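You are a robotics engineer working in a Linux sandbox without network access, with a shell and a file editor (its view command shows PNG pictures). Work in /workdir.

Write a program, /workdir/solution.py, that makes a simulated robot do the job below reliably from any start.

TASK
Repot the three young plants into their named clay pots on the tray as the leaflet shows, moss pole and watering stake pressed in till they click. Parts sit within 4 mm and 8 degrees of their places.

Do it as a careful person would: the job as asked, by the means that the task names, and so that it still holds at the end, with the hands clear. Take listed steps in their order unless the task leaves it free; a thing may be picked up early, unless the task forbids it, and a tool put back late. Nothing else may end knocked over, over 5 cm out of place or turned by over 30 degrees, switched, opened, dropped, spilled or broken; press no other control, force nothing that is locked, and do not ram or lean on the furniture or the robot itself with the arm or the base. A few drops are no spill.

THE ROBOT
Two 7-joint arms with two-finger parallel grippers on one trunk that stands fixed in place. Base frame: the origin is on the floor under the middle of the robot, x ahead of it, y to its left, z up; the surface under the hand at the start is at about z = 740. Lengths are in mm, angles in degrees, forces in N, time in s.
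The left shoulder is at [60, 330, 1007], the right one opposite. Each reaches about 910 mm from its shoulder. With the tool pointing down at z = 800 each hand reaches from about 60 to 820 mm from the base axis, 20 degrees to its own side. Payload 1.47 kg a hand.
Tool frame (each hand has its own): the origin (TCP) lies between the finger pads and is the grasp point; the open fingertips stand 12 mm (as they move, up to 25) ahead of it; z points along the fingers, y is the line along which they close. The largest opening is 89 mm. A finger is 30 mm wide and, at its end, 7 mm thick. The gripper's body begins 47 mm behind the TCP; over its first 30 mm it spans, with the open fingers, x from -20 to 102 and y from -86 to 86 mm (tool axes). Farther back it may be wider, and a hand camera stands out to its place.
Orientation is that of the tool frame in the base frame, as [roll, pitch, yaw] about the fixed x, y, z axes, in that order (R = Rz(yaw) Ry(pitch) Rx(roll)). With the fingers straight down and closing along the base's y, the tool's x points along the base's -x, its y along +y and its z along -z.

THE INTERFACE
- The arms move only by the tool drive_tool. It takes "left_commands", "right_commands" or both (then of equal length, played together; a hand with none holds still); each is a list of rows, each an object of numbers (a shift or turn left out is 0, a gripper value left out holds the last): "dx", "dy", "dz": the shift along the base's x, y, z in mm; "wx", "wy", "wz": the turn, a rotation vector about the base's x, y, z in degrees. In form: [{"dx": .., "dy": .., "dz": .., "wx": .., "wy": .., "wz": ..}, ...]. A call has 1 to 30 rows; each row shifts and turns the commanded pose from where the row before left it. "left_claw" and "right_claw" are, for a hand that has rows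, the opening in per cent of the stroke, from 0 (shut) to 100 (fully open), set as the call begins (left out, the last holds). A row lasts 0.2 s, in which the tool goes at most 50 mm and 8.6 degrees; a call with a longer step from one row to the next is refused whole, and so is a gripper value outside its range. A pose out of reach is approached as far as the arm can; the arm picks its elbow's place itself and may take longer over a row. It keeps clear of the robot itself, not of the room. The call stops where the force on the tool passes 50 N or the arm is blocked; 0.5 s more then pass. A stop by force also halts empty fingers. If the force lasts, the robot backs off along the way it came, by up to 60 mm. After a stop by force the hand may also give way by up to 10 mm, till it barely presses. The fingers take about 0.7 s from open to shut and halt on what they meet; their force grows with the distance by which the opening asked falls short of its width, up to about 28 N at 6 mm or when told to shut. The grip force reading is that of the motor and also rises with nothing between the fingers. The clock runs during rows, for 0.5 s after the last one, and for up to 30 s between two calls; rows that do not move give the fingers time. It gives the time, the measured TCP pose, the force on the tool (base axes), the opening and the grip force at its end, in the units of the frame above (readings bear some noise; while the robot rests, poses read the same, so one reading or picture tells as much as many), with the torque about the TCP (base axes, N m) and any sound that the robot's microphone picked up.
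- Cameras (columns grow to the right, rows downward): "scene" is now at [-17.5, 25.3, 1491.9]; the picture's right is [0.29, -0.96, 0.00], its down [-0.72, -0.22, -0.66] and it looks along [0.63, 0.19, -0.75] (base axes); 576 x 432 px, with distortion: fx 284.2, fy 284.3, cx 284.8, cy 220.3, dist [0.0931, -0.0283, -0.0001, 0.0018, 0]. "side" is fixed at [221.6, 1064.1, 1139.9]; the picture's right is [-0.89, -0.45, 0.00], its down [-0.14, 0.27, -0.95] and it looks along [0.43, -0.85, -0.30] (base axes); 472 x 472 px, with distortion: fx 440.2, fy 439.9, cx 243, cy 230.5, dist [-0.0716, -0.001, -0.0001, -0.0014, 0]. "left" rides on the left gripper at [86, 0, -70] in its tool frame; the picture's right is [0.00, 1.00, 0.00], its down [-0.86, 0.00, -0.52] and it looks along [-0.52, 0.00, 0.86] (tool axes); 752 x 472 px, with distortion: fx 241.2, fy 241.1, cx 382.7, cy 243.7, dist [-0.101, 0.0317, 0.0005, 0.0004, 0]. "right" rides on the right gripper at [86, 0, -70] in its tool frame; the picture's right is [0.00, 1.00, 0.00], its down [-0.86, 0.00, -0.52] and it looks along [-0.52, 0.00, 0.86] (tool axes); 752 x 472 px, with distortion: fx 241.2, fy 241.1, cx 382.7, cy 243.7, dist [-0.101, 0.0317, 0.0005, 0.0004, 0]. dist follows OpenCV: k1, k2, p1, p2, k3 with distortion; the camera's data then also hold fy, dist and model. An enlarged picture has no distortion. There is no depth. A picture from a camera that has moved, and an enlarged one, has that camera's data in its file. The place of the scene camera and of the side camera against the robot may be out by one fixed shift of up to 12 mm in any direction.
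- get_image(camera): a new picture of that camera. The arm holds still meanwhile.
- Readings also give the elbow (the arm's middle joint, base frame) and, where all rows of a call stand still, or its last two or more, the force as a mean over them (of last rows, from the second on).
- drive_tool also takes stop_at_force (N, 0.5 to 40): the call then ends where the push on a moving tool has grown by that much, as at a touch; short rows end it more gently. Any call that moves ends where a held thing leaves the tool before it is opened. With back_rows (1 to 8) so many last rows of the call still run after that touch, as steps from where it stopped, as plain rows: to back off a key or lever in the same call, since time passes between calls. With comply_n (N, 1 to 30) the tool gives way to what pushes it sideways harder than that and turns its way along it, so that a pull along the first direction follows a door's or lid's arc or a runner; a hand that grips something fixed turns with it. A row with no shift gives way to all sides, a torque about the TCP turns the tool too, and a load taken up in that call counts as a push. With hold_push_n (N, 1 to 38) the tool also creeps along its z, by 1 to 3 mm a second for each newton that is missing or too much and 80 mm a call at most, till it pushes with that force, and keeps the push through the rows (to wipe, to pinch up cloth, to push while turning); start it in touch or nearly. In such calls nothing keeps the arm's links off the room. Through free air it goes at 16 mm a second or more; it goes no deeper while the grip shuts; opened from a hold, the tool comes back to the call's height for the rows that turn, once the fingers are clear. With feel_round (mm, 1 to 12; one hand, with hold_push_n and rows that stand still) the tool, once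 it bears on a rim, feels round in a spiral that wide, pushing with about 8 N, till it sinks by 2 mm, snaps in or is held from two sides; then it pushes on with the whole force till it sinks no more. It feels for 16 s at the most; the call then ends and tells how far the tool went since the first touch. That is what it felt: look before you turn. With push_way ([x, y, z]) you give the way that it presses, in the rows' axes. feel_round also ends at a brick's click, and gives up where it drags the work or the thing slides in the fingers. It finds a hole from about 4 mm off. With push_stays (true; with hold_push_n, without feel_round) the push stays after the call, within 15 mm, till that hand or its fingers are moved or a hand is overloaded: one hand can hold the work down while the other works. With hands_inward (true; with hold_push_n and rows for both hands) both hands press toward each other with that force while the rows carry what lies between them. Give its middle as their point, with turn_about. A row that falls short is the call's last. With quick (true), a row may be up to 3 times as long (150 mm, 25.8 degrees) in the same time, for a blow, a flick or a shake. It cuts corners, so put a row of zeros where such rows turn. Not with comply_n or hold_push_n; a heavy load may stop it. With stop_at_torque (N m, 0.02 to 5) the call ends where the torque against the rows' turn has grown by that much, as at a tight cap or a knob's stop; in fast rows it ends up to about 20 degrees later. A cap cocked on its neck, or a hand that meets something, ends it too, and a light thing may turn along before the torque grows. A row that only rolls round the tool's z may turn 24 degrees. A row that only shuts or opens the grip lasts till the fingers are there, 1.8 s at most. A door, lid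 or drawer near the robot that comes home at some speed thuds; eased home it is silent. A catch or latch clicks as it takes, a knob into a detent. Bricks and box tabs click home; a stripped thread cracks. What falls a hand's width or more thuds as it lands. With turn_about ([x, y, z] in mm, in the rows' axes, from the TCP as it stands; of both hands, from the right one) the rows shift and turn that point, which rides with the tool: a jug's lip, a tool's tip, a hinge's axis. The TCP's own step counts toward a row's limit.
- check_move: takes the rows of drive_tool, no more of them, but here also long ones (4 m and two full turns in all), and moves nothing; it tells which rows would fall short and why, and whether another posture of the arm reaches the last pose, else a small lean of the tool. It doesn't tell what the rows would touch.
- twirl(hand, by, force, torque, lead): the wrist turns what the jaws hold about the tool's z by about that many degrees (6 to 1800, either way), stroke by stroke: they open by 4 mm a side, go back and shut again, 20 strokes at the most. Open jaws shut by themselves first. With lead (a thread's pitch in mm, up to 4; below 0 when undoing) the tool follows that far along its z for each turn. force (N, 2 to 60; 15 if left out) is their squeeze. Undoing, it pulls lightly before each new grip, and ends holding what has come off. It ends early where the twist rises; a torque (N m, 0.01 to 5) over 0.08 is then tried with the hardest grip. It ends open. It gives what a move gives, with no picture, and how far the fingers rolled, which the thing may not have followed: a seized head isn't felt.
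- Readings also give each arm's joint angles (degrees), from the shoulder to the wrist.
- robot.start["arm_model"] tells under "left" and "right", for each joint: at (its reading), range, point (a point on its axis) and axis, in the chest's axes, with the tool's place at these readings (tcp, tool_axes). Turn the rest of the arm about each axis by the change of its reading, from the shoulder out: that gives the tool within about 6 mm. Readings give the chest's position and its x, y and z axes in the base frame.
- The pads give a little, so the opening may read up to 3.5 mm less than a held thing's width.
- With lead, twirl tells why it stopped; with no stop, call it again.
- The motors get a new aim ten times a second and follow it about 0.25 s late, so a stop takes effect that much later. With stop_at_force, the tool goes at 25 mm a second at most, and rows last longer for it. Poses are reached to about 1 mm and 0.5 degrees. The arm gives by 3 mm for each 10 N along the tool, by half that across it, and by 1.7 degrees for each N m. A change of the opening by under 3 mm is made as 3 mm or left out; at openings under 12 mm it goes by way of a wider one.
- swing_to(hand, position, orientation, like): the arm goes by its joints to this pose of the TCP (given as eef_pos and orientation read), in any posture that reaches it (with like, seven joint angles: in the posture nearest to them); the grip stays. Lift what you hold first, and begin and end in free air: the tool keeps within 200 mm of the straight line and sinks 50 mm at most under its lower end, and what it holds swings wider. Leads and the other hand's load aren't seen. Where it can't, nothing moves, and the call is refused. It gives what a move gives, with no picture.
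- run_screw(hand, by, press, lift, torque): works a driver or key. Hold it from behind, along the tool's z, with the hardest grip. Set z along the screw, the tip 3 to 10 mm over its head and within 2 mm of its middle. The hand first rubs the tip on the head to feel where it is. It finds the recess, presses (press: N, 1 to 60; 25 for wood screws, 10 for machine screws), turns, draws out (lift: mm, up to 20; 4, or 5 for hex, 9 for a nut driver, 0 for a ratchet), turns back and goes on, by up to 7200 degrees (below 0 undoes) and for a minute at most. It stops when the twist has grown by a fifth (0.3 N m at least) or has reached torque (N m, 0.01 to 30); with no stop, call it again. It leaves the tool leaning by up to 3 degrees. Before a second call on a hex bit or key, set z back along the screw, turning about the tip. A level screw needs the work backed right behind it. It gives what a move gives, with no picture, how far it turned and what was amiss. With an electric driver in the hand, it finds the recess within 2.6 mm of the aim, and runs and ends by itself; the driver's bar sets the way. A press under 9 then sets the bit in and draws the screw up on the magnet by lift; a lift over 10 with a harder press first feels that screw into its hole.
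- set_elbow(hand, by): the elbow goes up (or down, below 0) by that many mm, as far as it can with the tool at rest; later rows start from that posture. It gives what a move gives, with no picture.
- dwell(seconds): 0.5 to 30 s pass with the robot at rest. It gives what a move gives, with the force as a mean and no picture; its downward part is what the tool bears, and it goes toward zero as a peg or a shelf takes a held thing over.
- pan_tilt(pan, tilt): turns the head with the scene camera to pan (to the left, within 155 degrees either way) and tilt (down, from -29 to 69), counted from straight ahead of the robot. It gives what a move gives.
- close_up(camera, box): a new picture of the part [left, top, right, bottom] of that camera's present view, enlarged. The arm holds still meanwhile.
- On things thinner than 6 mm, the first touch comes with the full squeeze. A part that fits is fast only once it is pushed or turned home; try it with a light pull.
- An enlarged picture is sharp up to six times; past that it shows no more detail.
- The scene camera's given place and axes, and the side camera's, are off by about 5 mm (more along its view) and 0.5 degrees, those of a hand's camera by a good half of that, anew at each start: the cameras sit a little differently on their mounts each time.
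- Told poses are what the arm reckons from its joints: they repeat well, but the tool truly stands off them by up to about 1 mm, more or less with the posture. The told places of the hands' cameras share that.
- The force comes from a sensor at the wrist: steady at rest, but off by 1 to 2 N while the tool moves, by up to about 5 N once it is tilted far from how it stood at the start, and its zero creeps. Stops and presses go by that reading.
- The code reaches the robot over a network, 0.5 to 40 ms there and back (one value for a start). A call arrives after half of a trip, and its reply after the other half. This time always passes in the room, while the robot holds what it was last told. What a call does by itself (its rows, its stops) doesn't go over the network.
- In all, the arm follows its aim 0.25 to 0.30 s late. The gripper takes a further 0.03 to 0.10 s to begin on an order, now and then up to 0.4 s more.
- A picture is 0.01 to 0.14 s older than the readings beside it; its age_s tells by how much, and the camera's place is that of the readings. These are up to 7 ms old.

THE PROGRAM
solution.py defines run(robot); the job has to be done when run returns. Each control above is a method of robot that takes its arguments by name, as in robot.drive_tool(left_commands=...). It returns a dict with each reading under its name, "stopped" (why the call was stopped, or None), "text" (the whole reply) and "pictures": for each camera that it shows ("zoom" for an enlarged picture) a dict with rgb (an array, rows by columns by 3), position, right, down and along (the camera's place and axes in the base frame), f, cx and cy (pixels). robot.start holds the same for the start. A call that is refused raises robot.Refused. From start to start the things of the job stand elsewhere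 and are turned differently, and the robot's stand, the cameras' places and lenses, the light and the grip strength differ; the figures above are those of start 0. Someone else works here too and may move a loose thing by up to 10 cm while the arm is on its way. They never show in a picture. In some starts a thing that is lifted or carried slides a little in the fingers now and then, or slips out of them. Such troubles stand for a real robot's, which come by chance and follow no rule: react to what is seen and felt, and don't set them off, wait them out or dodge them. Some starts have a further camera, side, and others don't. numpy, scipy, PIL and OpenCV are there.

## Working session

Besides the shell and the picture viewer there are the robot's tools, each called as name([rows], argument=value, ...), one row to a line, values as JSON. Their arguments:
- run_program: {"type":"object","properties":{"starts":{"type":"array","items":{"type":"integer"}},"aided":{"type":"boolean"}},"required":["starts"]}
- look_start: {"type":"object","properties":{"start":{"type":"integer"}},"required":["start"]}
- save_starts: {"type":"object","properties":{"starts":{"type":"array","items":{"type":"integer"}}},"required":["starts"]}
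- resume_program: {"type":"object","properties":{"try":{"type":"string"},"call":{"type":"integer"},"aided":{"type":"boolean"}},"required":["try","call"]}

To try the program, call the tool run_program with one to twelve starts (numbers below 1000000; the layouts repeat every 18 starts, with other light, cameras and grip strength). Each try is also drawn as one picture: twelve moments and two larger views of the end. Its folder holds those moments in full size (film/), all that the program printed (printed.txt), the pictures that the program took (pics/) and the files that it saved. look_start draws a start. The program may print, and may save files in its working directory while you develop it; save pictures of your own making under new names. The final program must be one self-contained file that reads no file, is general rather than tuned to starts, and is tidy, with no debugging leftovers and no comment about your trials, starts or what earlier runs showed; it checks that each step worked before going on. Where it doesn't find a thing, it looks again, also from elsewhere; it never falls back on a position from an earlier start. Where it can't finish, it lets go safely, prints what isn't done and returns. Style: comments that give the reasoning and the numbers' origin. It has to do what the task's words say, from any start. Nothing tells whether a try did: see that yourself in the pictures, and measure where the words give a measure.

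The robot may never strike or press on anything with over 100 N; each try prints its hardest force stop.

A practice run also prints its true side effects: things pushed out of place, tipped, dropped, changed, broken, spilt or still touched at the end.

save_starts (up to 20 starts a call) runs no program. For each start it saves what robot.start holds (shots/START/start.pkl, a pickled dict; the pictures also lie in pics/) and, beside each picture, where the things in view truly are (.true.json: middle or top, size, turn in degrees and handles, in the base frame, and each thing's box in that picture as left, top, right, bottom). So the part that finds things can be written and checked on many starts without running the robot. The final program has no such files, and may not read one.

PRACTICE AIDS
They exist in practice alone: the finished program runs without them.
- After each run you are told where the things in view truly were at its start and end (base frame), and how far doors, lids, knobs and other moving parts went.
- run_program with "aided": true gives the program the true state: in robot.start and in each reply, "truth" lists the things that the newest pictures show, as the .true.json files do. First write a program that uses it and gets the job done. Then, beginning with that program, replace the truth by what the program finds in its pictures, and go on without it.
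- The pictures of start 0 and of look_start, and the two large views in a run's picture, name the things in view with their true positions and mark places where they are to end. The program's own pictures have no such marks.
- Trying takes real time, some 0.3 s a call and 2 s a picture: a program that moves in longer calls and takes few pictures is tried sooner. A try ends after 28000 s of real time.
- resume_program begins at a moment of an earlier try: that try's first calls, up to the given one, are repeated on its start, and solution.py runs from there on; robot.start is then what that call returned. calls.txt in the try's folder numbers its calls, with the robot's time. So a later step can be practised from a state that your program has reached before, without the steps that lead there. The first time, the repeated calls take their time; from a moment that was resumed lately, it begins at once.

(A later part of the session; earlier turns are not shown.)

```bash
cd /workdir; cat src/65_hands.py src/70_plans.py
```

```text
# ---------------------------------------------------------------- moving a hand

class Trouble(Exception):
    """A step did not go as it should."""


class Hand:
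    STROKE = 88.8

    def __init__(self, rig, name, side):
        self.rig, self.name, self.side = rig, name, side
        self.kinematics = Kinematics(rig.state["arm_model"][name], np.array(rig.state["chest position"]))
        self.gape = self.STROKE
        self.load, self.hold = None, None
        # Beside the bench, where the arm hides nothing from the head and is out of the other's way.
        self.rest = pose((220, 800 * side, 1130), tool_axes(65 * side, 20, 90 * side))

    def reading(self, key):
        return np.array(self.rig.state[f"{self.name}_{key}"], float)

    @property
    def tool(self):
        return pose(self.reading("eef_pos"), Rotation.from_euler("xyz", self.reading("orientation"), degrees=True).as_matrix())

    @property
    def angles(self):
        return self.reading("joint angles")

    @property
    def opening(self):
        return float(self.reading("opening"))

    def balls(self):
        if self.load is None:
            return hand_balls(self.gape)
        return np.vstack([hand_balls(round(self.opening)), placed(self.hold, self.load.balls)[0]])

    def call(self, rows, **options):
        self.rig.state = self.rig.robot.drive_tool(**{self.name + "_commands": rows}, **options)
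        if self.load is not None:
            self.load.T = self.tool @ self.hold
        return self.rig.state["stopped"]

    def drive(self, tools, **options):
        """Through the poses, one a row, and one row at rest. Gives why it was stopped, or None."""
        tools = [self.tool, *tools]
        rows = [dict(zip(("dx", "dy", "dz", "wx", "wy", "wz"), np.r_[b[:3, 3] - a[:3, 3], turn_between(a, b)].tolist()))
                for a, b in zip(tools, tools[1:])] + [{}]
        for part in np.array_split(np.array(rows), (len(rows) + 29) // 30):
            stopped = self.call(list(part), **options)
            if stopped:
                return stopped
        return None

    def follow(self, legs, pace=(44.0, 7.8), **options):
        stopped = self.drive([tool for leg in legs for tool in leg.paced(*pace)], **options)
        if stopped:
            raise Trouble(f"the {self.name} arm was stopped: {stopped}")
        if norm(self.tool[:3, 3] - legs[-1].end[:3, 3]) > 8 or norm(turn_between(self.tool, legs[-1].end)) > 4:
            raise Trouble(f"the {self.name} arm fell short")

    def glide(self, goal, pace=(22.0, 5.0), **options):
        self.follow([Leg(self.tool, goal)], pace, **options)

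    def settle(self, goal):
        """A move ends up to 1.5 mm off; a second, short one takes that out."""
        for _ in range(2):
            if norm(self.tool[:3, 3] - goal[:3, 3]) > 0.5 or norm(turn_between(self.tool, goal)) > 0.25:
                self.glide(goal)

    def feel(self, goal, force, step=5.0):
        """Straight toward goal till the push grows by force. True if something was touched."""
        return bool(self.drive(Leg(self.tool, goal).steps(step, 2.0), stop_at_force=force))

    def claw(self, gape):
        return {self.name + "_claw": float(np.clip(100 * gape / self.STROKE, 0, 100))}

    def set_claw(self, gape):
        self.gape = gape
        self.call([{}], **self.claw(gape))

    def swing(self, angles):
        goal = self.kinematics.chain(angles)[0]
        orientation = Rotation.from_matrix(goal[:3, :3]).as_euler("xyz", degrees=True)
        self.rig.state = self.rig.robot.swing_to(hand=self.name, position=goal[:3, 3].tolist(),
                                                 orientation=orientation.tolist(), like=np.array(angles).tolist())
        if self.rig.state["stopped"]:
            raise Trouble(f"the {self.name} arm was stopped: {self.rig.state['stopped']}")


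# ---------------------------------------------------------------- choosing a grip

class Bench:
    """The parts as last seen, and the fixed things round them."""

    def __init__(self):
        self.tray, self.pack, self.block = Tray(), Pack(), Block()
        self.pots = [Pot(name + " pot") for name in ("terracotta", "cream", "slate")]
        self.discs = [Disc() for _ in range(3)]
        self.plants = make_plants()
        self.pole = Cane("moss pole", [(12.3, 32), (12.3, 222)], 205.0)
        self.stake = Cane("watering stake", [(8, 32), (8, 76), (14, 94), (14, 124)], 70.0)
        self.things = [self.tray, self.pack, self.block, *self.pots, *self.discs, *self.plants, self.pole, self.stake]
        # The robot's columns and mast with the margin that it keeps, the fence, and the neighbours' kits.
        self.fixed = [lathe([(90, 740), (90, 1090), (0, 1090)], (60, y), 14) for y in (330, -330)] + [
            lathe([(70, 740), (70, 1550)], (-60, 0), 14), sheet((960, -900, BENCH), (0, 1800, 0), (0, 0, 700), 15),
            sheet((835, -370, BENCH), (0, -400, 0), (110, 0, 270), 12), slab((665, -425), 330, 230, 25),
            slab((665, -690), 330, 300, 150), slab((620, 940), 440, 300, 150)]

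    def clouds(self, without=()):
        """The leaflet leans back from just behind the tray; its place along the tray varies, so it counts as 600 wide."""
        x, y, _ = self.tray.at if self.tray.T is not None else (720, 150, 0)
        leaflet = [sheet((min(x + 105, 815), y - 130, BENCH), edge, (110, 0, 270), 9) for edge in ((0, 600, 0), (190, 0, 0))]
        return self.fixed + leaflet + [thing.points() for thing in self.things if thing.T is not None and thing not in without]

    def space(self, without=(), extra=()):
        return Space(self.clouds(without) + list(extra), BENCH)


class Move:
    """One part carried by one hand: the tool's pose in the part's frame, where the part is taken and set down,
    and the ways (in the tool's frame) by which the open hand comes and leaves."""

    def __init__(self, hand, thing, k, source, target, way_in, way_out):
        self.hand, self.thing, self.k, self.source, self.target = hand, thing, k, source, target
        self.grip, self.width, _ = (column[k] for column in thing.grip_table())
        self.gape, self.release = self.width + np.array(thing.slack)
        self.way_in, self.way_out, self.descent, self.final = way_in, way_out, None, True

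    def pick_poses(self):
        grasp = self.source @ self.grip
        return [grasp @ pose(self.way_in), grasp, shifted(grasp, self.thing.lift_at(self.source) * UP)]

    def put_poses(self):
        seat = self.target @ self.grip
        return [shifted(seat, self.thing.lift_at(self.target) * UP), seat, seat @ pose(self.way_out)]


class Planner:
    WAY, LEAST_GAP, FAIR = 70.0, 2.0, 14.0

    def __init__(self, bench, thing):
        self.bench, self.thing = bench, thing
        self.grips, self.widths, self.dislike = thing.grip_table()
        self.others, self.own = bench.space(without=[thing]), Space([thing.cloud], -1000)
        self.known = {}
        grid = np.array([(x, y, BENCH) for x in (420, 490, 560, 630, 700) for y in range(-250, 620, 70)])
        columns = np.array([[(x, y, BENCH + z, 60) for z in (30, 130, 230)] for x, y, _ in grid])
        self.spots = [upright(*spot, yaw) for spot in grid[self.others.gaps(columns, floor=False) > 20]
                      for yaw in (range(0, 360, 20) if len(thing.turns) < 3 else [0])]

    def access(self, k, T, leaving):
        """With the part at T: the least gap round the hand at grip k, on its best way to it, and that way."""
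        grip, gape = self.grips[k], self.widths[k] + self.thing.slack[leaving]
        key = (np.round(T @ grip, 2) + 0.0).tobytes(), gape
            opened, shut = hand_balls(gape), hand_balls(self.widths[k])
            gap, best = self.others.gaps(placed(T @ grip, opened))[0], (-1.0, None)
            if gap >= self.LEAST_GAP:
                rising = [shifted(T @ grip, z * UP) for z in np.linspace(0, self.thing.lift_at(T), 4)]
                gap = min(gap, self.others.gaps(placed(rising, shut)).min())
                for way in (-grip[:3, 2], unit(UP - grip[:3, 2]), unit(-grip[:3, 2] * (1, 1, 0.01)), UP):
                    path = np.array([shifted(grip, share * self.WAY * way) for share in (0, 0.1, 0.2, 0.35, 0.5, 0.75, 1)])
                    least = min(gap, self.own.gaps(placed(path, opened)).min(), self.others.gaps(placed(T @ path, opened)).min())
                    if least > best[0] + 1.0:
                        best = (least, self.WAY * way @ grip[:3, :3])
                    if least > min(gap - 1, 7):
                        break
            self.known[key] = best

    def comfort(self, hand, places, which):
        """For [place, grip of which, bend of the wrist]: the arm's cost there or lifted off it, and joints 5 and 7."""
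        low, high = np.split(self.postures(hand, [*places, *(shifted(T, self.thing.lift_at(T) * UP) for T in places)], which), 2)
        low[..., 0] = np.maximum(low[..., 0], high[..., 0])
        return low

    def postures(self, hand, places, which):
        """The cost is inf where the arm can't reach or its links would touch something."""
        tools = (np.array(places)[:, None] @ self.grips[which][None]).reshape(-1, 4, 4)
        # On a round part many pairs of place and grip come to the same pose of the tool.
        _, first, same = np.unique(np.round(tools, 2).reshape(-1, 16) + 0.0, axis=0, return_index=True, return_inverse=True)
        tools = tools[first]
        table = np.tile([np.inf, 0, 0], (len(tools), 2, 1))
        flange = tools[:, :3, 3] - norm(hand.kinematics.hand) * tools[:, :3, 2]
        near = np.flatnonzero(np.linalg.norm(flange - hand.kinematics.shoulder, axis=1) < hand.kinematics.stretch + 80)
        for part in np.array_split(near, len(near) // 500 + 1) if len(near) else ():
            q, elbows, wrists, forearms, cost = hand.kinematics.best(tools[part], 12.0)
            fine = np.nonzero(np.isfinite(cost))
            if len(fine[0]):
                links = arm_balls(tools[part[fine[0]]], elbows[fine], wrists[fine], forearms[fine])
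                cost[fine] = np.where(self.others.gaps(links) > 8, cost[fine], np.inf)
            table[part] = np.stack([cost, q[..., 4], q[..., 6]], -1)
        return table[same.ravel()].reshape(len(places), -1, 2, 3)

    @staticmethod
    def effort(a, b):
        """The cost of going between two entries of comfort. A wrist that has to turn far runs into its stops."""
        return (a[..., 0] + b[..., 0] + np.sum(((a[..., 1:] - b[..., 1:]) / 130) ** 4, -1)).min(-1)

    @staticmethod
    def tightness(gap):
        return (max(10.0 - gap, 0.0) / 3.5) ** 2

    def moves(self, hands, source, targets, enough=25):
        """The best moves from source to any of the targets, as (cost, move)."""
        candidates, everything = [], np.arange(len(self.grips))
        for hand, extra in hands:
            first = self.comfort(hand, [source], everything)[0]
            which = np.flatnonzero(np.isfinite(first[..., 0]).any(1))
            if len(which):
                turn = np.array([wrap(yaw_of(target) - yaw_of(source)) / 150 for target in targets]) ** 2
                cost = self.effort(first[which], self.comfort(hand, targets, which)) + self.dislike[which] + extra + turn[:, None]
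                candidates += [(cost[j, i], hand, which[i], j) for j, i in zip(*np.nonzero(np.isfinite(cost)))]
        found = []
        for cost, hand, k, j in sorted(candidates, key=lambda entry: entry[0]):
            if len(found) >= enough and (cost > found[0][0] or len(found) >= 6 * enough):
                break
            gap_in, way_in = self.access(k, source, False)
            if gap_in >= self.LEAST_GAP:
                gap_out, way_out = self.access(k, targets[j], True)
                if gap_out >= self.LEAST_GAP:
                    move = Move(hand, self.thing, k, source, targets[j], way_in, way_out)
                    found.append((cost + self.tightness(gap_in) + self.tightness(gap_out), move))
                    found.sort(key=lambda entry: entry[0])
        return found

    def usable(self, hands, places, leaving, count):
        """The count best grips at any of the places, as (cost of the grip, hand, k, its entry of comfort)."""
        candidates, found = [], []
        for hand, extra in hands:
            table = self.comfort(hand, places, np.arange(len(self.grips)))
            cost = table[..., 0].min(-1) + self.dislike + extra
            candidates += [(cost[j, k], hand, k, j, table[j, k]) for j, k in zip(*np.nonzero(np.isfinite(cost)))]
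        for cost, hand, k, j, entry in sorted(candidates, key=lambda entry: entry[0]):
            gap, _ = self.access(k, places[j], leaving)
            if gap >= self.LEAST_GAP and not any(other[1:3] == (hand, k) for other in found):
                found.append((cost - entry[:, 0].min() + self.tightness(gap), hand, k, entry))
            if len(found) == count:
                break
        return found

    def on_spots(self, hand, k):
        """The entries of comfort for grip k at every free spot."""
        if (hand, k) not in self.known:
            self.known[hand, k] = self.comfort(hand, self.spots, [k])[:, 0]
        return self.known[hand, k]

    def stopovers(self, hands, source, targets, stops):
        """Moves to a free spot from which the part should reach a target with stops - 1 further stopovers,
        as (cost of the whole chain, move), the cheapest first."""
        starts, ends = self.usable(hands, [source], False, 14), self.usable(hands, targets, True, 14)
        if not (self.spots and starts and ends):
            return
        first, last = (np.array([cost + self.effort(entry, self.on_spots(hand, k)) for cost, hand, k, entry in grips])
                       for grips in (starts, ends))
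        rest = last.min(0)
        if stops > 1:
            tables = [self.on_spots(hand, k) for hand, _ in hands for k in range(0, len(self.grips), len(self.grips) // 8 + 1)]
            near = np.argsort(rest)[:60]
            rest = np.min([(self.effort(table[:, None], table[None, near]) + rest[near]).min(1) for table in tables], 0)
        way = sum(np.array([norm(spot[:3, 3] - T[:3, 3]) for spot in self.spots]) for T in (source, targets[0]))
        total = first.min(0) + rest + way / 400
        for j in np.argsort(total)[:80]:
            for i in np.argsort(first[:, j])[:3]:
                _, hand, k, _ = starts[i]
                gap, way_out = self.access(k, self.spots[j], True)
                if np.isfinite(first[i, j] + rest[j]) and gap >= self.LEAST_GAP:
                    yield total[j], Move(hand, self.thing, k, source, self.spots[j], self.access(k, source, False)[1], way_out)
                    break

    def turnable(self, move):
        """A quick test of the joints alone, before the costly one."""
        kinematics, (_, grasp, lifted), (above, seat, _) = move.hand.kinematics, move.pick_poses(), move.put_poses()
        for posture in kinematics.postures(grasp):
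            for whole in level_legs(lifted, above):
                middle = whole.at([0.5])[0]
                for bow, rise in ((70, 50), (-30, 140)):
                    top = shifted(middle, bow * unit((kinematics.shoulder - middle[:3, 3]) * (1, 1, 0)) + rise * UP)
                    legs = chain_of([grasp, lifted, top, above, seat], True)
                    if kinematics.follow(posture, np.concatenate([leg.steps(35, 8) for leg in legs])) is not None:
                        return True
        return False

    def rehearsed(self, move, ease=0.0):
        """True if the arm can be led through the whole move, from free air back to free air."""
        if not (ease or self.turnable(move)):
            return False
        kinematics, pick, put = move.hand.kinematics, move.pick_poses(), move.put_poses()
        before, after = (Router(kinematics, self.bench.space([self.thing], [apply(T, self.thing.cloud)]), hand_balls(gape), ease)
                         for T, gape in ((move.source, move.gape), (move.target, move.release)))
        load = placed(inverse(move.grip), self.thing.balls)[0]
        loaded = Router(kinematics, self.others, np.vstack([hand_balls(move.width), load]), ease)
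        for move.descent in before.descents(pick):
            _, angles = loaded.carry(move.descent[2], pick[2], put[0], put[1:])
            if angles is not None and any(True for _ in after.climbs(angles, put[2])):
                return True
        return False

    def renewed(self, move):
        """True if a move planned earlier still works, now that the part stands where it does."""
        move.source = self.thing.T
        gap, move.way_in = self.access(move.k, move.source, False)
        return gap >= self.LEAST_GAP and any(self.rehearsed(move, ease) for ease in (0.0, 0.5))

    def chain(self, hands, source, targets, stops, limit, tries):
        """A rehearsed list of moves with that many stopovers and a cost under limit, or an empty one."""
        moves = self.stopovers(hands, source, targets, stops) if stops else self.moves(hands, source, targets, tries)
        for cost, move in islice(moves, tries):
            if cost < limit and self.rehearsed(move):
                move.final = not stops
                rest = self.chain(hands, move.target, targets, stops - 1, limit, 4) if stops else []
                if rest or not stops:
                    return [move] + rest
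        return []

    def choose(self, hands, targets):
        """The moves that take the part to one of the targets. A stopover is better than a cramped grip."""
        for stops, limit in ((0, self.FAIR), (1, 2 * self.FAIR), (0, np.inf), (2, np.inf), (1, np.inf)):
            moves = self.chain(hands, self.thing.T, targets, stops, limit, 20)
            if moves:
                return moves
        return []
```

```bash
cd /workdir; cat src/80_job.py truth_tail.py
```

```text
# ---------------------------------------------------------------- the job

class Job:
    def __init__(self, robot):
        self.robot, self.state = robot, robot.start
        self.hands = [Hand(self, "left", 1), Hand(self, "right", -1)]
        self.bench = Bench()

    def routers(self, hand):
        space = self.bench.space(without=[hand.load])
        return [Router(hand.kinematics, space, hand.balls(), ease) for ease in (0.0, 0.4, 1.0)]

    def rise(self, hand):
        legs = next((legs for router in self.routers(hand) for legs, _ in router.climbs(hand.angles, hand.tool)), None)
        if legs is None:
            # Even the slimmest margins leave no way, so it is felt for: back along the fingers, then up.
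            hand.feel(hand.tool @ pose((0, 0, -30)), 8.0)
            if hand.feel(shifted(hand.tool, (Router.HIGH - hand.tool[2, 3]) * UP), 8.0) or hand.tool[2, 3] < Router.HIGH - 60:
                raise Trouble(f"no free way up for the {hand.name} hand")
        elif legs:
            hand.follow(legs)

    def swing(self, hand, angles):
        self.rise(hand)
        for goals in ([angles], [hand.kinematics.postures(hand.rest)[0], angles]):
            if all(self.try_swings(hand, goal) for goal in goals):
                return
        raise Trouble(f"no free way to swing the {hand.name} arm")

    def try_swings(self, hand, goal):
        start = hand.angles
        if np.abs(start - goal).max() < 1:
            return True
        for stops in self.routers(hand)[0].swings(start, goal):
            try:
                for angles in stops:
                    hand.swing(angles)
                return True
            except self.robot.Refused:
                if np.abs(start - hand.angles).max() > 1:
                    break
        return False

    def park(self, hand):
        if norm(hand.tool[:3, 3] - hand.rest[:3, 3]) > 20:
            self.swing(hand, hand.kinematics.postures(hand.rest)[0])

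    def plan(self, thing, place):
        hands = [(hand, 0.5 * (norm(hand.tool[:3, 3] - hand.rest[:3, 3]) < 20)) for hand in self.hands]
        moves = Planner(self.bench, thing).choose(hands, [place @ upright(0, 0, thing.drop, turn) for turn in thing.turns])
        if not moves:
            raise Trouble(f"no grip found for the {thing.name}")
        return moves

    def pick(self, move):
        hand, thing = move.hand, move.thing
        for other in self.hands:
            if other is not hand:
                self.park(other)
        top, legs, _ = move.descent
        self.swing(hand, top)
        hand.gape = move.gape
        hand.follow(legs, **hand.claw(move.gape))
        self.eyes.before_pick(hand, thing)
        move.source = thing.T
        entry, grasp, lifted = move.pick_poses()
        hand.glide(Leg(entry, grasp).at([0.55])[0])
        if hand.feel(grasp, 5.0):
            raise Trouble(f"the fingers met something on their way to the {thing.name}")
        hand.settle(grasp)
        hand.set_claw(0)
        if not move.width - 4.5 < hand.opening < move.width + 14:
            raise Trouble(f"the fingers did not close on the {thing.name}")
        hand.load, hand.hold = thing, inverse(hand.tool) @ thing.T
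        self.eyes.gripped(hand)
        if hand.feel(shifted(hand.tool, 20 * UP), 14.0):
            raise Trouble(f"the {thing.name} sticks")
        hand.glide(lifted)
        self.eyes.lifted(hand)

    def put(self, move):
        hand, thing, final = move.hand, move.thing, move.final
        move.grip = inverse(hand.hold)
        above, seat, out = move.put_poses()
        ways = (router.carry(hand.angles, hand.tool, above, [seat])[0] for router in self.routers(hand))
        legs = next((legs for legs in ways if legs is not None), None)
        if legs is None:
            raise Trouble(f"no free way to carry the {thing.name}")
        if legs:
            hand.follow(legs, (32.0, 7.0))
        self.eyes.before_put(hand, move, final)
        above, seat, out = move.put_poses()
        near = shifted(seat, thing.guarded * UP)
        hand.glide(near)
        hand.settle(near)
        self.eyes.near_put(hand)
        if isinstance(thing, Cane) and final:
            self.press(hand, seat)
        elif thing.drop and final:
            hand.feel(seat, 3.0)
        else:
            hand.feel(shifted(seat, -4 * UP), 5.0, 3.0)
        self.eyes.seated(hand, seat)
        hand.load = None
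        hand.set_claw(move.release)
        if final:
            thing.T = shifted(thing.T, -thing.drop * UP)
        out = hand.tool @ pose(move.way_out)
        hand.feel(Leg(hand.tool, out).at([0.3])[0], 6.0)
        hand.glide(out)
        self.eyes.after_put(hand, thing)

    def press(self, hand, seat):
        hand.feel(shifted(seat, -6 * UP), 3.0, 3.0)
        for force in (6, 8, 10, 10):
            self.eyes.seated(hand, seat)
            hand.feel(shifted(hand.tool, (seat[2, 3] - 12 - hand.tool[2, 3]) * UP), force, 2.0)

    def bring(self, thing, place):
        if norm(thing.at - place[:3, 3]) < 6:
            return
        moves = self.plan(thing, place)
        while moves:
            move = moves.pop(0)
            self.pick(move)
            self.put(move)
            if moves and not Planner(self.bench, thing).renewed(moves[0]):
                moves = self.plan(thing, place)

    def work(self):
        bench = self.bench
        self.eyes.survey()
        for k, pot in enumerate(bench.pots):
            self.bring(pot, bench.tray.ring(k - 1))
        for disc, pot in zip(sorted(bench.discs, key=lambda disc: -disc.at[1]), bench.pots):
            self.bring(disc, upright(*pot.at + Pot.FLOOR * UP, yaw_of(bench.tray.T)))
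        for k in (2, 1, 0):
            self.bring(bench.plants[k], upright(*bench.pots[k].at + (Pot.FLOOR + Disc.THICK) * UP, yaw_of(bench.tray.T) + 110 * (k == 2)))
        for cane, plant in ((bench.pole, bench.plants[0]), (bench.stake, bench.plants[2])):
            self.bring(cane, plant.T @ pose((*Plant.SOCKET, Plant.SOIL + 4 - Cane.PEG)))
        for hand in self.hands:
            self.park(hand)

import pickle, time, traceback
def fill(b,tr):
    g=lambda n:[t for t in tr if n in t['name']]
    P=lambda t,yaw=None:upright(*t['centre'][:2],t['foot_top_z'][0],t['yaw'] if yaw is None else yaw)
    t=g('tray')[0]; b.tray.T=P(t,wrap(t['yaw']+90,180)-90)
    for p in b.pots: p.T=P(g(p.name.split()[0]+' windowsill')[0])
    for d,p in zip(b.discs,b.pots): d.T=p.T@pose((0,0,5))
    for d,t in zip(b.discs,g('disc')): d.T=P(t)
    for p in b.plants: p.T=P(g(p.name)[0])@pose((0,9.2,0))
    b.pack.T=P(g('pack')[0],wrap(g('pack')[0]['yaw']+90,180)) if g('pack') else b.pack.T if b.pack.T is not None else upright(*b.plants[1].at[:2],740,yaw_of(b.plants[1].T))
    b.pole.T=P(g('pole')[0]); b.stake.T=P(g('stake')[0]); b.block.T=upright(*(b.pole.at+b.stake.at)[:2]/2,740,bearing(b.pole.at-b.stake.at))
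LOG=[]; OUT=open('log.txt','w')
def say(*a): print(*a,file=OUT,flush=True)
class Eyes:
    def __init__(s,job): s.job=job
    def shot(s,tag,cam,thing=None,box=None):
        j=s.job; r=j.robot.get_image(camera=cam) if box is None else j.robot.close_up(camera=cam,box=box)
        LOG.append(dict(tag=tag,cam=cam,thing=thing and j.bench.things.index(thing),pic=list(r['pictures'].values())[0],truth=r.get('truth'),state={k:v for k,v in j.state.items() if k not in('pictures','truth')},belief=[t.T for t in j.bench.things],load=[(h.load and j.bench.things.index(h.load),h.hold,h.gape) for h in j.hands]))
        return r['truth']
    def true_pose(s,tr,thing):
        c=[t for t in tr if all(w in t['name'] for w in thing.name.split())]
        if not c: say('   not in truth'); return None
        t=min(c,key=lambda t:norm(np.array(t['centre'][:2])-thing.at[:2]))
        T=upright(*t['centre'][:2],t['foot_top_z'][0],t['yaw'])@pose((0,9.2*isinstance(thing,Plant),0))
        say('   truth',thing.name,t['centre'],t['size'],'yaw',t['yaw'],'tilt',t['tilt'],t['foot_top_z'],'| belief',thing.at.round(1),round(yaw_of(thing.T),1),'diff',(T[:3,3]-thing.at).round(1))
        return T
    def read(s,hand,tag):
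        st=s.job.state; say(tag,hand.name,'t',st['t'],hand.tool[:3,3].round(1),'F',hand.reading('contact_force'),'M',hand.reading('ft_torque'),'op',hand.opening,hand.reading('grasp_force'),hand.angles.round(),st['stopped'] or '',{k:v for k,v in st.items() if k not in s.job.robot.start and k!='stopped'} or '',[l for l in st['text'].split('\n') if any(w in l for w in('sound','heard','click','thud'))] or '')
    def survey(s):
        j=s.job; tr=s.shot('scene','scene')
        if j.state['t']<1:
            for h in j.hands: h.glide(shifted(h.tool,(-20,0,1132-h.tool[2,3])),(40,7))
        else:
            try: fill(j.bench,tr)
            except IndexError: pass
        for h in j.hands: j.park(h) if j.bench.tray.T is not None else (h.glide(shifted(h.tool@pose((0,0,-40)),(-60,0,1132-h.tool[2,3])),(40,7)) if h.tool[2,3]<1120 else 0,h.swing(h.kinematics.postures(h.rest)[0]))
        j.state=j.robot.pan_tilt(pan=12,tilt=48)
        fill(j.bench,s.shot('scene','scene'))
    def before_pick(s,hand,thing):
        s.read(hand,'--- entry '+thing.name); T=s.true_pose(s.shot('entry',hand.name,thing),thing)
        if T is not None and norm(T[:3,3]-thing.at)>1.5: thing.T=upright(*T[:3,3],yaw_of(thing.T))
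    def gripped(s,hand):
        g=inverse(hand.hold); s.read(hand,'gripped az %d tilt %d camup %d'%(bearing(g[:3,2]),180-lean_of(g),g[2,0]>0))
    def lifted(s,hand): s.read(hand,'lifted'); s.true_pose(s.shot('lifted',hand.name,hand.load),hand.load)
    def before_put(s,hand,move,final):
        s.read(hand,'above'); s.true_pose(s.shot('above',hand.name,hand.load),hand.load)
        if isinstance(hand.load,(Plant,Cane)): s.shot('above','scene',hand.load,[190,110,390,260])
    def near_put(s,hand): s.read(hand,'near')
    def seated(s,hand,seat): s.read(hand,'seated %s'%(hand.tool[:3,3]-seat[:3,3]).round(1))
    def after_put(s,hand,thing):
        s.read(hand,'out'); T=s.true_pose(s.shot('out',hand.name,thing),thing)
        if T is not None: thing.T=T
def run(robot):
    job=Job(robot)
    try: job.work()
    except Exception: traceback.print_exc(file=OUT); print(traceback.format_exc()[-600:])
    pickle.dump(dict(start=robot.start,data=LOG),open('data.pkl','wb')); OUT.close()
```

```bash
cd /workdir; cat src/40_camera.py src/45_fit.py; cat dev.py sh.py fake.py; cat t4.py t10.py
```

```text
# ---------------------------------------------------------------- pictures

class View:
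    """A picture with its camera: place is the pose of the axes right, down, along."""

    def __init__(self, picture, correction=None):
        self.rgb = np.ascontiguousarray(picture["rgb"], np.uint8)
        self.height, self.width = self.rgb.shape[:2]
        axes = np.array([picture["right"], picture["down"], picture["along"]], float).T
        self.told = pose(picture["position"], Rotation.from_matrix(axes).as_matrix())
        self.place = self.told if correction is None else self.told @ correction
        self.focal = np.array([picture["f"], picture.get("fy", picture["f"])], float)
        self.centre = np.array([picture["cx"], picture["cy"]], float)
        self.dist = np.array(picture.get("dist", np.zeros(5)), float)
        self.smooth = cv2.GaussianBlur(self.rgb.astype(np.float32), (0, 0), 0.7)

    @property
    def eye(self):
        return self.place[:3, 3]

    def pixels(self, points):
        """Pixels of points in the base frame; those behind or far beside the lens come out off the picture."""
        local = (np.asarray(points, float) - self.eye) @ self.place[:3, :3]
        depth = np.maximum(local[..., 2], 1e-3)
        x, y = local[..., 0] / depth, local[..., 1] / depth
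        r2 = x * x + y * y
        k1, k2, p1, p2, k3 = self.dist
        wide = r2 > (5.0 if k2 >= 0 else 2.5)
        r2 = np.where(wide, 0, r2)
        gain = 1 + r2 * (k1 + r2 * (k2 + r2 * k3))
        bent = np.stack([x * gain + 2 * p1 * x * y + p2 * (r2 + 2 * x * x),
                         y * gain + p1 * (r2 + 2 * y * y) + 2 * p2 * x * y], -1)
        return np.where(wide[..., None], -1e4, bent * self.focal + self.centre)

    def inside(self, pixels, margin=1.0):
        return np.all((pixels >= margin) & (pixels <= np.array([self.width, self.height]) - 1 - margin), axis=-1)

    def colours(self, pixels):
        grid = np.asarray(pixels, np.float32)
        flat = grid.reshape(-1, 2)
        padded = np.resize(flat, ((len(flat) + 999) // 1000, 1000, 2))
        out = cv2.remap(self.smooth, padded, None, cv2.INTER_LINEAR, borderMode=cv2.BORDER_REPLICATE)
        return out.reshape(-1, 3)[:len(flat)].reshape(grid.shape[:-1] + (3,))

    def rays(self, pixels):
        matrix = np.array([[self.focal[0], 0, self.centre[0]], [0, self.focal[1], self.centre[1]], [0, 0, 1]])
        flat = cv2.undistortPointsIter(np.asarray(pixels, float).reshape(-1, 1, 2), matrix, self.dist, None, None,
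                                       (cv2.TERM_CRITERIA_COUNT, 30, 0)).reshape(-1, 2)
        return unit(np.c_[flat, np.ones(len(flat))] @ self.place[:3, :3].T)

    def on_level(self, pixels, z):
        rays = self.rays(pixels)
        return self.eye + rays * ((z - self.eye[2]) / rays[:, 2:])

    def scale(self, point):
        """Millimetres to a pixel at that point."""
        return float((np.asarray(point) - self.eye) @ self.place[:3, 2]) / self.focal[0]

    def hidden(self, points):
        return np.zeros(len(points), bool)


# ---------------------------------------------------------------- fitting known outlines to pictures
# An outline is an array of rows: point, direction of the edge, direction across it, and a sign:
# +1 if the picture gets lighter that way, -1 if darker, 0 if any change of colour will do.

def circle_outline(radius, z, sign=0, count=60, centre=(0, 0)):
    points = ring(radius, z, count, centre)
    outward = ring(1.0, 0.0, count)
    return np.c_[points, np.cross(UP, outward), outward, np.full(count, sign)]


def line_outline(start, end, across, sign=0, count=12):
    start, end = np.array(start, float), np.array(end, float)
    return np.c_[np.linspace(start, end, count), np.tile(np.r_[unit(end - start), across, sign], (count, 1))]


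def flank_outline(eye, foot, top, sign=0, count=12, centre=(0, 0)):
    """The two sides of an upright cone, (radius, z) at its foot and top, as seen from eye."""
    (r0, z0), (r1, z1) = foot, top
    offset = np.array([eye[0] - centre[0], eye[1] - centre[1]])
    cosine = (r0 + (r1 - r0) * (eye[2] - z0) / (z1 - z0)) / max(norm(offset), 1e-6)
    if abs(cosine) > 0.97:
        return np.zeros((0, 10))
    middle = np.array([centre[0], centre[1], 0.0])
    sides = [heading(bearing(offset) + way * np.degrees(np.arccos(cosine))) for way in (1, -1)]
    return np.vstack([line_outline(middle + r0 * d + z0 * UP, middle + r1 * d + z1 * UP, d, sign, count) for d in sides])


def edge_profiles(view, T, outline, reach):
    """For each point of the outline: its pixel, the normal there, and the edge strength at each step along it."""
    points = apply(T, outline[:, :3])
    pixels = view.pixels(points)
    tangent = unit(view.pixels(points + 0.3 * outline[:, 3:6] @ T[:3, :3].T) - pixels)
    normal = tangent[:, ::-1] * (1, -1)
    across = view.pixels(points + 0.3 * outline[:, 6:9] @ T[:3, :3].T) - pixels
    normal *= np.where(np.sum(normal * across, 1) < 0, -1, 1)[:, None]
    steps = np.arange(-reach - 1.0, reach + 1.1)
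    along = pixels[:, None] + steps[None, :, None] * normal[:, None]
    colour = sum(view.colours(along + k * tangent[:, None]) for k in (-1.5, 0, 1.5)) / 3
    # Contrast relative to the brightness, so that dim and bright pictures count alike.
    change = (colour[:, 2:] - colour[:, :-2]) / (colour[:, 1:-1].mean(-1, keepdims=True) + 40)
    sign = outline[:, 9:]
    strength = np.where(sign == 0, np.linalg.norm(change, axis=-1) / np.sqrt(3), sign * change.mean(-1))
    seen = view.inside(pixels, 2) & ~view.hidden(points)
    return pixels, normal, strength * seen[:, None], seen


def find_edges(view, T, outline, reach):
    """The nearest clear edge to each point of the outline: (pixel, normal, found, in view)."""
    pixels, normal, strength, seen = edge_profiles(view, T, outline, reach)
    steps = np.arange(-reach, reach + 1.0)
    inner = strength[:, 1:-1]
    peak = (inner >= strength[:, :-2]) & (inner > strength[:, 2:]) & (inner > 0.022)
    merit = np.where(peak, np.sqrt(np.clip(inner, 0, 0.25)) * np.exp(-0.5 * (steps[1:-1] / reach) ** 2 * 2), 0)
    best = merit.argmax(1) + 1
    a, b, c = (strength[np.arange(len(best)), best + k] for k in (-1, 0, 1))
    offset = steps[best] + np.clip(0.5 * (a - c) / np.minimum(a - 2 * b + c, -1e-9), -0.5, 0.5)
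    return pixels + offset[:, None] * normal, normal, merit.max(1) > 0, seen


def nudged(T, change, pivot):
    """T shifted by change[:3] and turned by change[3:] (degrees, base axes) about its own point pivot."""
    turn = Rotation.from_rotvec(np.radians(change[3:])).as_matrix()
    about = apply(T, pivot)
    return pose(about + change[:3] + turn @ (T[:3, 3] - about), turn @ T[:3, :3])


def fit_outline(views, T, outline_for, spread, reaches, pivot=(0, 0, 0)):
    """Moves T till the outline lies on the pictures' edges. outline_for(eye) gives the outline for a camera at
    that place in the thing's frame; spread is how far each of the six freedoms may be off (mm, degrees);
    reaches are the search widths in mm, round by round. Gives the pose and the share of the outline in view
    that met an edge."""
    spread = np.maximum(np.array(spread, float), 1e-3)
    change, share = np.zeros(6), 0.0
    for reach in reaches:
        now = nudged(T, change, pivot)
        matches, in_view = [], 0
        for view in views:
            outline = outline_for(apply(inverse(now), view.eye))
            size = view.scale(apply(now, pivot))
            if len(outline) == 0 or size <= 0:
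                continue
            width = int(np.clip(np.ceil(reach / size), 3, 70))
            target, normal, found, seen = find_edges(view, now, outline, width)
            in_view += seen.sum()
            if found.any():
                matches.append((view, outline[found, :3], target[found], normal[found], max(size, 0.3), size))
        if sum(len(match[1]) for match in matches) < 12:
            return now, 0.0

        def misses(trial):
            at = nudged(T, trial, pivot)
            return np.concatenate([np.sum((view.pixels(apply(at, points)) - target) * normal, 1) * size / grain
                                   for view, points, target, normal, grain, size in matches])

        for softness in (reach / 0.8, reach / 1.6, reach / 3.2):
            miss = misses(change)
            slope = np.stack([(misses(change + 0.02 * step) - miss) / 0.02 for step in np.eye(6)], 1)
            weight = 0.25 / (1 + (miss / max(softness, 1.0)) ** 2) ** 2
            change = change - np.linalg.solve(slope.T @ (slope * weight[:, None]) + np.diag(spread ** -2.0),
                                              slope.T @ (weight * miss) + change / spread ** 2)
        share = float(np.sum(np.abs(misses(change)) < 1.6)) / max(in_view, 1)
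    return nudged(T, change, pivot), share


def slide_outline(view, T, outline, span, step, level=True):
    """Tries T at every shift within span (in the level plane, else across the view) and keeps the one whose
    outline has the most edge under it: a start for fit_outline that is free of nearby false edges."""
    ticks = np.arange(-span, span + step / 2, step)
    axes = np.eye(3)[:2] if level else view.place[:3, :2].T
    shifts = np.stack(np.meshgrid(ticks, ticks), -1).reshape(-1, 2) @ axes
    _, normal, _, _ = edge_profiles(view, T, outline, 1)
    points = apply(T, outline[:, :3])
    pixels = view.pixels(points[None] + shifts[:, None])
    gap = max(1.2, 0.6 * step / view.scale(points.mean(0)))
    outer, inner = view.colours(pixels + gap * normal), view.colours(pixels - gap * normal)
    change = (outer - inner) / ((outer + inner).mean(-1, keepdims=True) / 2 + 40)
    sign = outline[:, 9]
    strength = np.where(sign == 0, np.linalg.norm(change, axis=-1) / np.sqrt(3), sign * change.mean(-1))
    merit = (np.clip(strength, -0.1, 0.2) * view.inside(pixels, 2))[:, ~view.hidden(points)].sum(1)
    return shifted(T, shifts[merit.argmax()])


def draw_outline(view, T, outline, image=None, colour=(255, 0, 255)):
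    image = view.rgb.copy() if image is None else image
    points = apply(T, outline[:, :3])
    for (u, v), h in zip(view.pixels(points), view.hidden(points)):
        if abs(u) < 5000 and abs(v) < 5000:
            cv2.circle(image, (int(u * 16), int(v * 16)), 16, (0, 0, 255) if h else colour, -1, cv2.LINE_AA, 4)
    return image
import glob,json,pickle,os,sys,time
for _f in sorted(glob.glob('/workdir/src/[0-9]*.py')):
    if not _f.endswith('0.py'): exec(compile(open(_f).read(),_f,'exec'))
np.set_printoptions(precision=2,suppress=True,linewidth=170)
def loadpic(f):
    c=json.load(open(f[:-4]+'.json')); c['rgb']=cv2.imread(f)[...,::-1]; return c
def start(s): return pickle.load(open(f'/workdir/shots/{s}/start.pkl','rb'))
def toolof(r,h): return pose(r[h+'_eef_pos'],Rotation.from_euler('xyz',r[h+'_orientation'],degrees=True).as_matrix())
def save(f,rgb): cv2.imwrite(f,np.clip(rgb,0,255).astype('u1')[...,::-1])
from rectv import *
def load(run): return pickle.load(open(glob.glob(f'runs/{run}*/data.pkl')[0],'rb'))
if __name__=='__main__':
    D=load(sys.argv[1])
    if len(sys.argv)==2:
        print([(i,d['tag'],d['cam'][0],d['thing']) for i,d in enumerate(D['data'])])
    else:
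        ims=[]
        for i in sys.argv[2:]:
            d=D['data'][int(i)]; im=np.ascontiguousarray(d['pic']['rgb']).copy(); cv2.putText(im,f"{i} {d['tag']}",(5,18),0,.6,(255,255,0),2); ims.append(im)
        sheet('a.png',ims,2)
from dev import *
from lay import truth
class Refused(Exception): pass
class Fake:
    Refused=Refused
    def __init__(s,n):
        s.start=start(n); s.st={k:v for k,v in s.start.items() if k!='pictures'}; s.t=0
        s.kin={h:Kinematics(s.start['arm_model'][h],np.array(s.start['chest position'])) for h in('left','right')}
    def drive_tool(s,**k):
        for h in s.kin:
            if h+'_commands' not in k: continue
            T=toolof(s.st,h); q=np.array(s.st[h+'_joint angles']); assert 1<=len(k[h+'_commands'])<=30
            for r in k[h+'_commands']:
                d=np.array([r.get(a,0) for a in('dx','dy','dz','wx','wy','wz')]); assert norm(d[:3])<=50 and norm(d[3:])<=8.6,d
                N=pose(T[:3,3]+d[:3],Rotation.from_rotvec(d[3:],degrees=True).as_matrix()@T[:3,:3]); s.t+=max(.2,norm(d[:3])/25 if 'stop_at_force' in k else 0)
                tr=s.kin[h].follow(q,Leg(T,N).steps())
                if tr is None: print('   FAKE: fell short'); break
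                q=tr[0][-1]; T=N; s.st[h+'_elbow']=tr[1][-1]
            s.st[h+'_eef_pos']=T[:3,3]; s.st[h+'_orientation']=Rotation.from_matrix(T[:3,:3]).as_euler('xyz',degrees=True); s.st[h+'_joint angles']=q
            if h+'_claw' in k: s.st[h+'_opening']=k[h+'_claw']*.888
        s.t+=.5; s.st['stopped']=None; s.st['text']=''; s.st['t']=s.t; return dict(s.st)
def fill(b,tr):
    g=lambda n:[t for t in tr if n in t['name']]
    P=lambda t,yaw=None:upright(*t['centre'][:2],t['foot_top_z'][0],t['yaw'] if yaw is None else yaw)
    t=g('tray')[0]; b.tray.T=P(t,wrap(t['yaw']+90,180)-90)
    for p in b.pots: p.T=P(g(p.name.split()[0]+' windowsill')[0])
    for d,t in zip(b.discs,g('disc')): d.T=P(t)
    for p in b.plants:
        t=g(p.name)[0]; p.T=P(t)@pose((0,9.2,0))
    b.pack.T=upright(*b.plants[1].at[:2],740,yaw_of(b.plants[1].T))
    b.pole.T=P(g('pole')[0]); b.stake.T=P(g('stake')[0]); b.block.T=upright(*(b.pole.at+b.stake.at)[:2]/2,740,bearing(b.pole.at-b.stake.at))
def _swing(s,hand,position,orientation,like):
    s.st[hand+'_eef_pos']=np.array(position); s.st[hand+'_orientation']=np.array(orientation); s.st[hand+'_joint angles']=np.array(like); s.t+=3; s.st['t']=s.t; s.st['stopped']=None; return dict(s.st)
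Fake.swing_to=_swing
Fake.pan_tilt=lambda s,**k:dict(s.st)
from dev import *
from ba import ba,NOM
seg=[[(-10,44.4,11.95),(10,44.4,11.95),(0,-1,1),1,12],[(-14.7,44.4,6),(-14.7,44.4,-22),(-1,-1,0),1,16],[(15.2,51.4,7),(15.2,51.4,0),(1,1,0),1,6],[(14.6,52.95,-6),(14.6,52.9,-24),(1,1,0),1,12],
     [(13.8,47.5,12.5),(13.8,50,12.5),(0,0,1),1,5],[(6,71.1,-38),(6,79.8,-47),(0,1,1),1,12],[(25,2,-47.6),(25,26,-47.6),(0,0,1),-1,8]]
def outline(seg):
    o=np.vstack([line_outline(*s) for s in seg]); m=o*[1,-1,1,1,-1,1,1,-1,1,1]; return np.vstack([o,m])
def search(view,o,shifts,gap):
    _,normal,_,_=edge_profiles(view,np.eye(4),o,1)
    px=view.pixels(o[None,:,:3]+shifts[:,None])
    a,b=view.colours(px+gap*normal),view.colours(px-gap*normal)
    ch=((a-b)/((a+b).mean(-1,keepdims=True)/2+40)).mean(-1)*o[:,9]
    m=(np.clip(ch,-.1,.25)*view.inside(px,2)).sum(1)
    return shifts[m.argmax()]
t=np.arange(-8,8.1,.8); G=np.stack(np.meshgrid(t,t,t),-1).reshape(-1,3)
def cal(v,n=6):
    v.place=NOM.copy()
    s=search(v,outline(seg[:n]),G,2.)
    return fit_outline([v],pose(s),lambda e:outline(seg[:n]),[2,2,2,.01,.01,.01],(1.2,1))
if __name__=='__main__':
  for st in (0,11):
    D=pickle.load(open(f'runs/008_start{st}/data.pkl','rb'))
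    for h in('left','right'):
        for d in [dict(pic=D['start']['pictures'][h],tag='start')]+[d for d in D['data'] if d['cam']==h and d['tag']!='calz']:
            v=View(d['pic']); T,sh=cal(v); o=outline(seg[6:]); t_,n_,f_,_=find_edges(v,T,o,12)
            print(st,h,d['tag'],T[:3,3],round(sh,2),np.median(np.sum((t_-v.pixels(apply(T,o[:,:3])))*n_,1)).round(2))
  R=[]
  for s in range(18):
    for h in('left','right'):
        T,sh=cal(View(start(s)['pictures'][h])); R.append(np.r_[T[:3,3],sh])
  R=np.array(R); print(R.reshape(-1,8),R.mean(0),R.std(0))
from fake import *
def describe(m):
    z=m.grip[:3,2]; return '%s%d/%d'%(m.hand.name[0].upper(),round(bearing(z)),round(np.degrees(np.arccos(-z[2]))))
class Eyes:
    def __init__(s,job): s.job=job
    def survey(s):
        j=s.job
        for h in j.hands: h.swing(h.kinematics.postures(h.rest)[0])
        fill(j.bench,truth(N))
    def before_pick(s,hand,thing): s.thing=thing
    def gripped(s,hand): pass
    def lifted(s,hand): pass
    def before_put(s,hand,move,final): print('  ',hand.load.name[:7],describe(move),'' if final else 'STOP %s %d'%(move.target[:2,3],yaw_of(move.target)),'cpu',round(time.process_time()-T0),end=';')
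    def near_put(s,hand): pass
    def seated(s,hand,seat): pass
    def after_put(s,hand,thing): pass
import fake,dev
dev.Job.__init__.__globals__['Eyes']=Eyes
Hand.opening=property(lambda h:h.gape if h.gape else h.rig.mv.width)
_pick=Job.pick
def pick(s,m): s.mv=m; _pick(s,m)
Job.pick=pick
for N in map(int,sys.argv[1:]):
    print('\nstart',N,end=''); T0=time.process_time()
    try: Job(Fake(N)).work()
    except Trouble as e: print('   TROUBLE',e)
```

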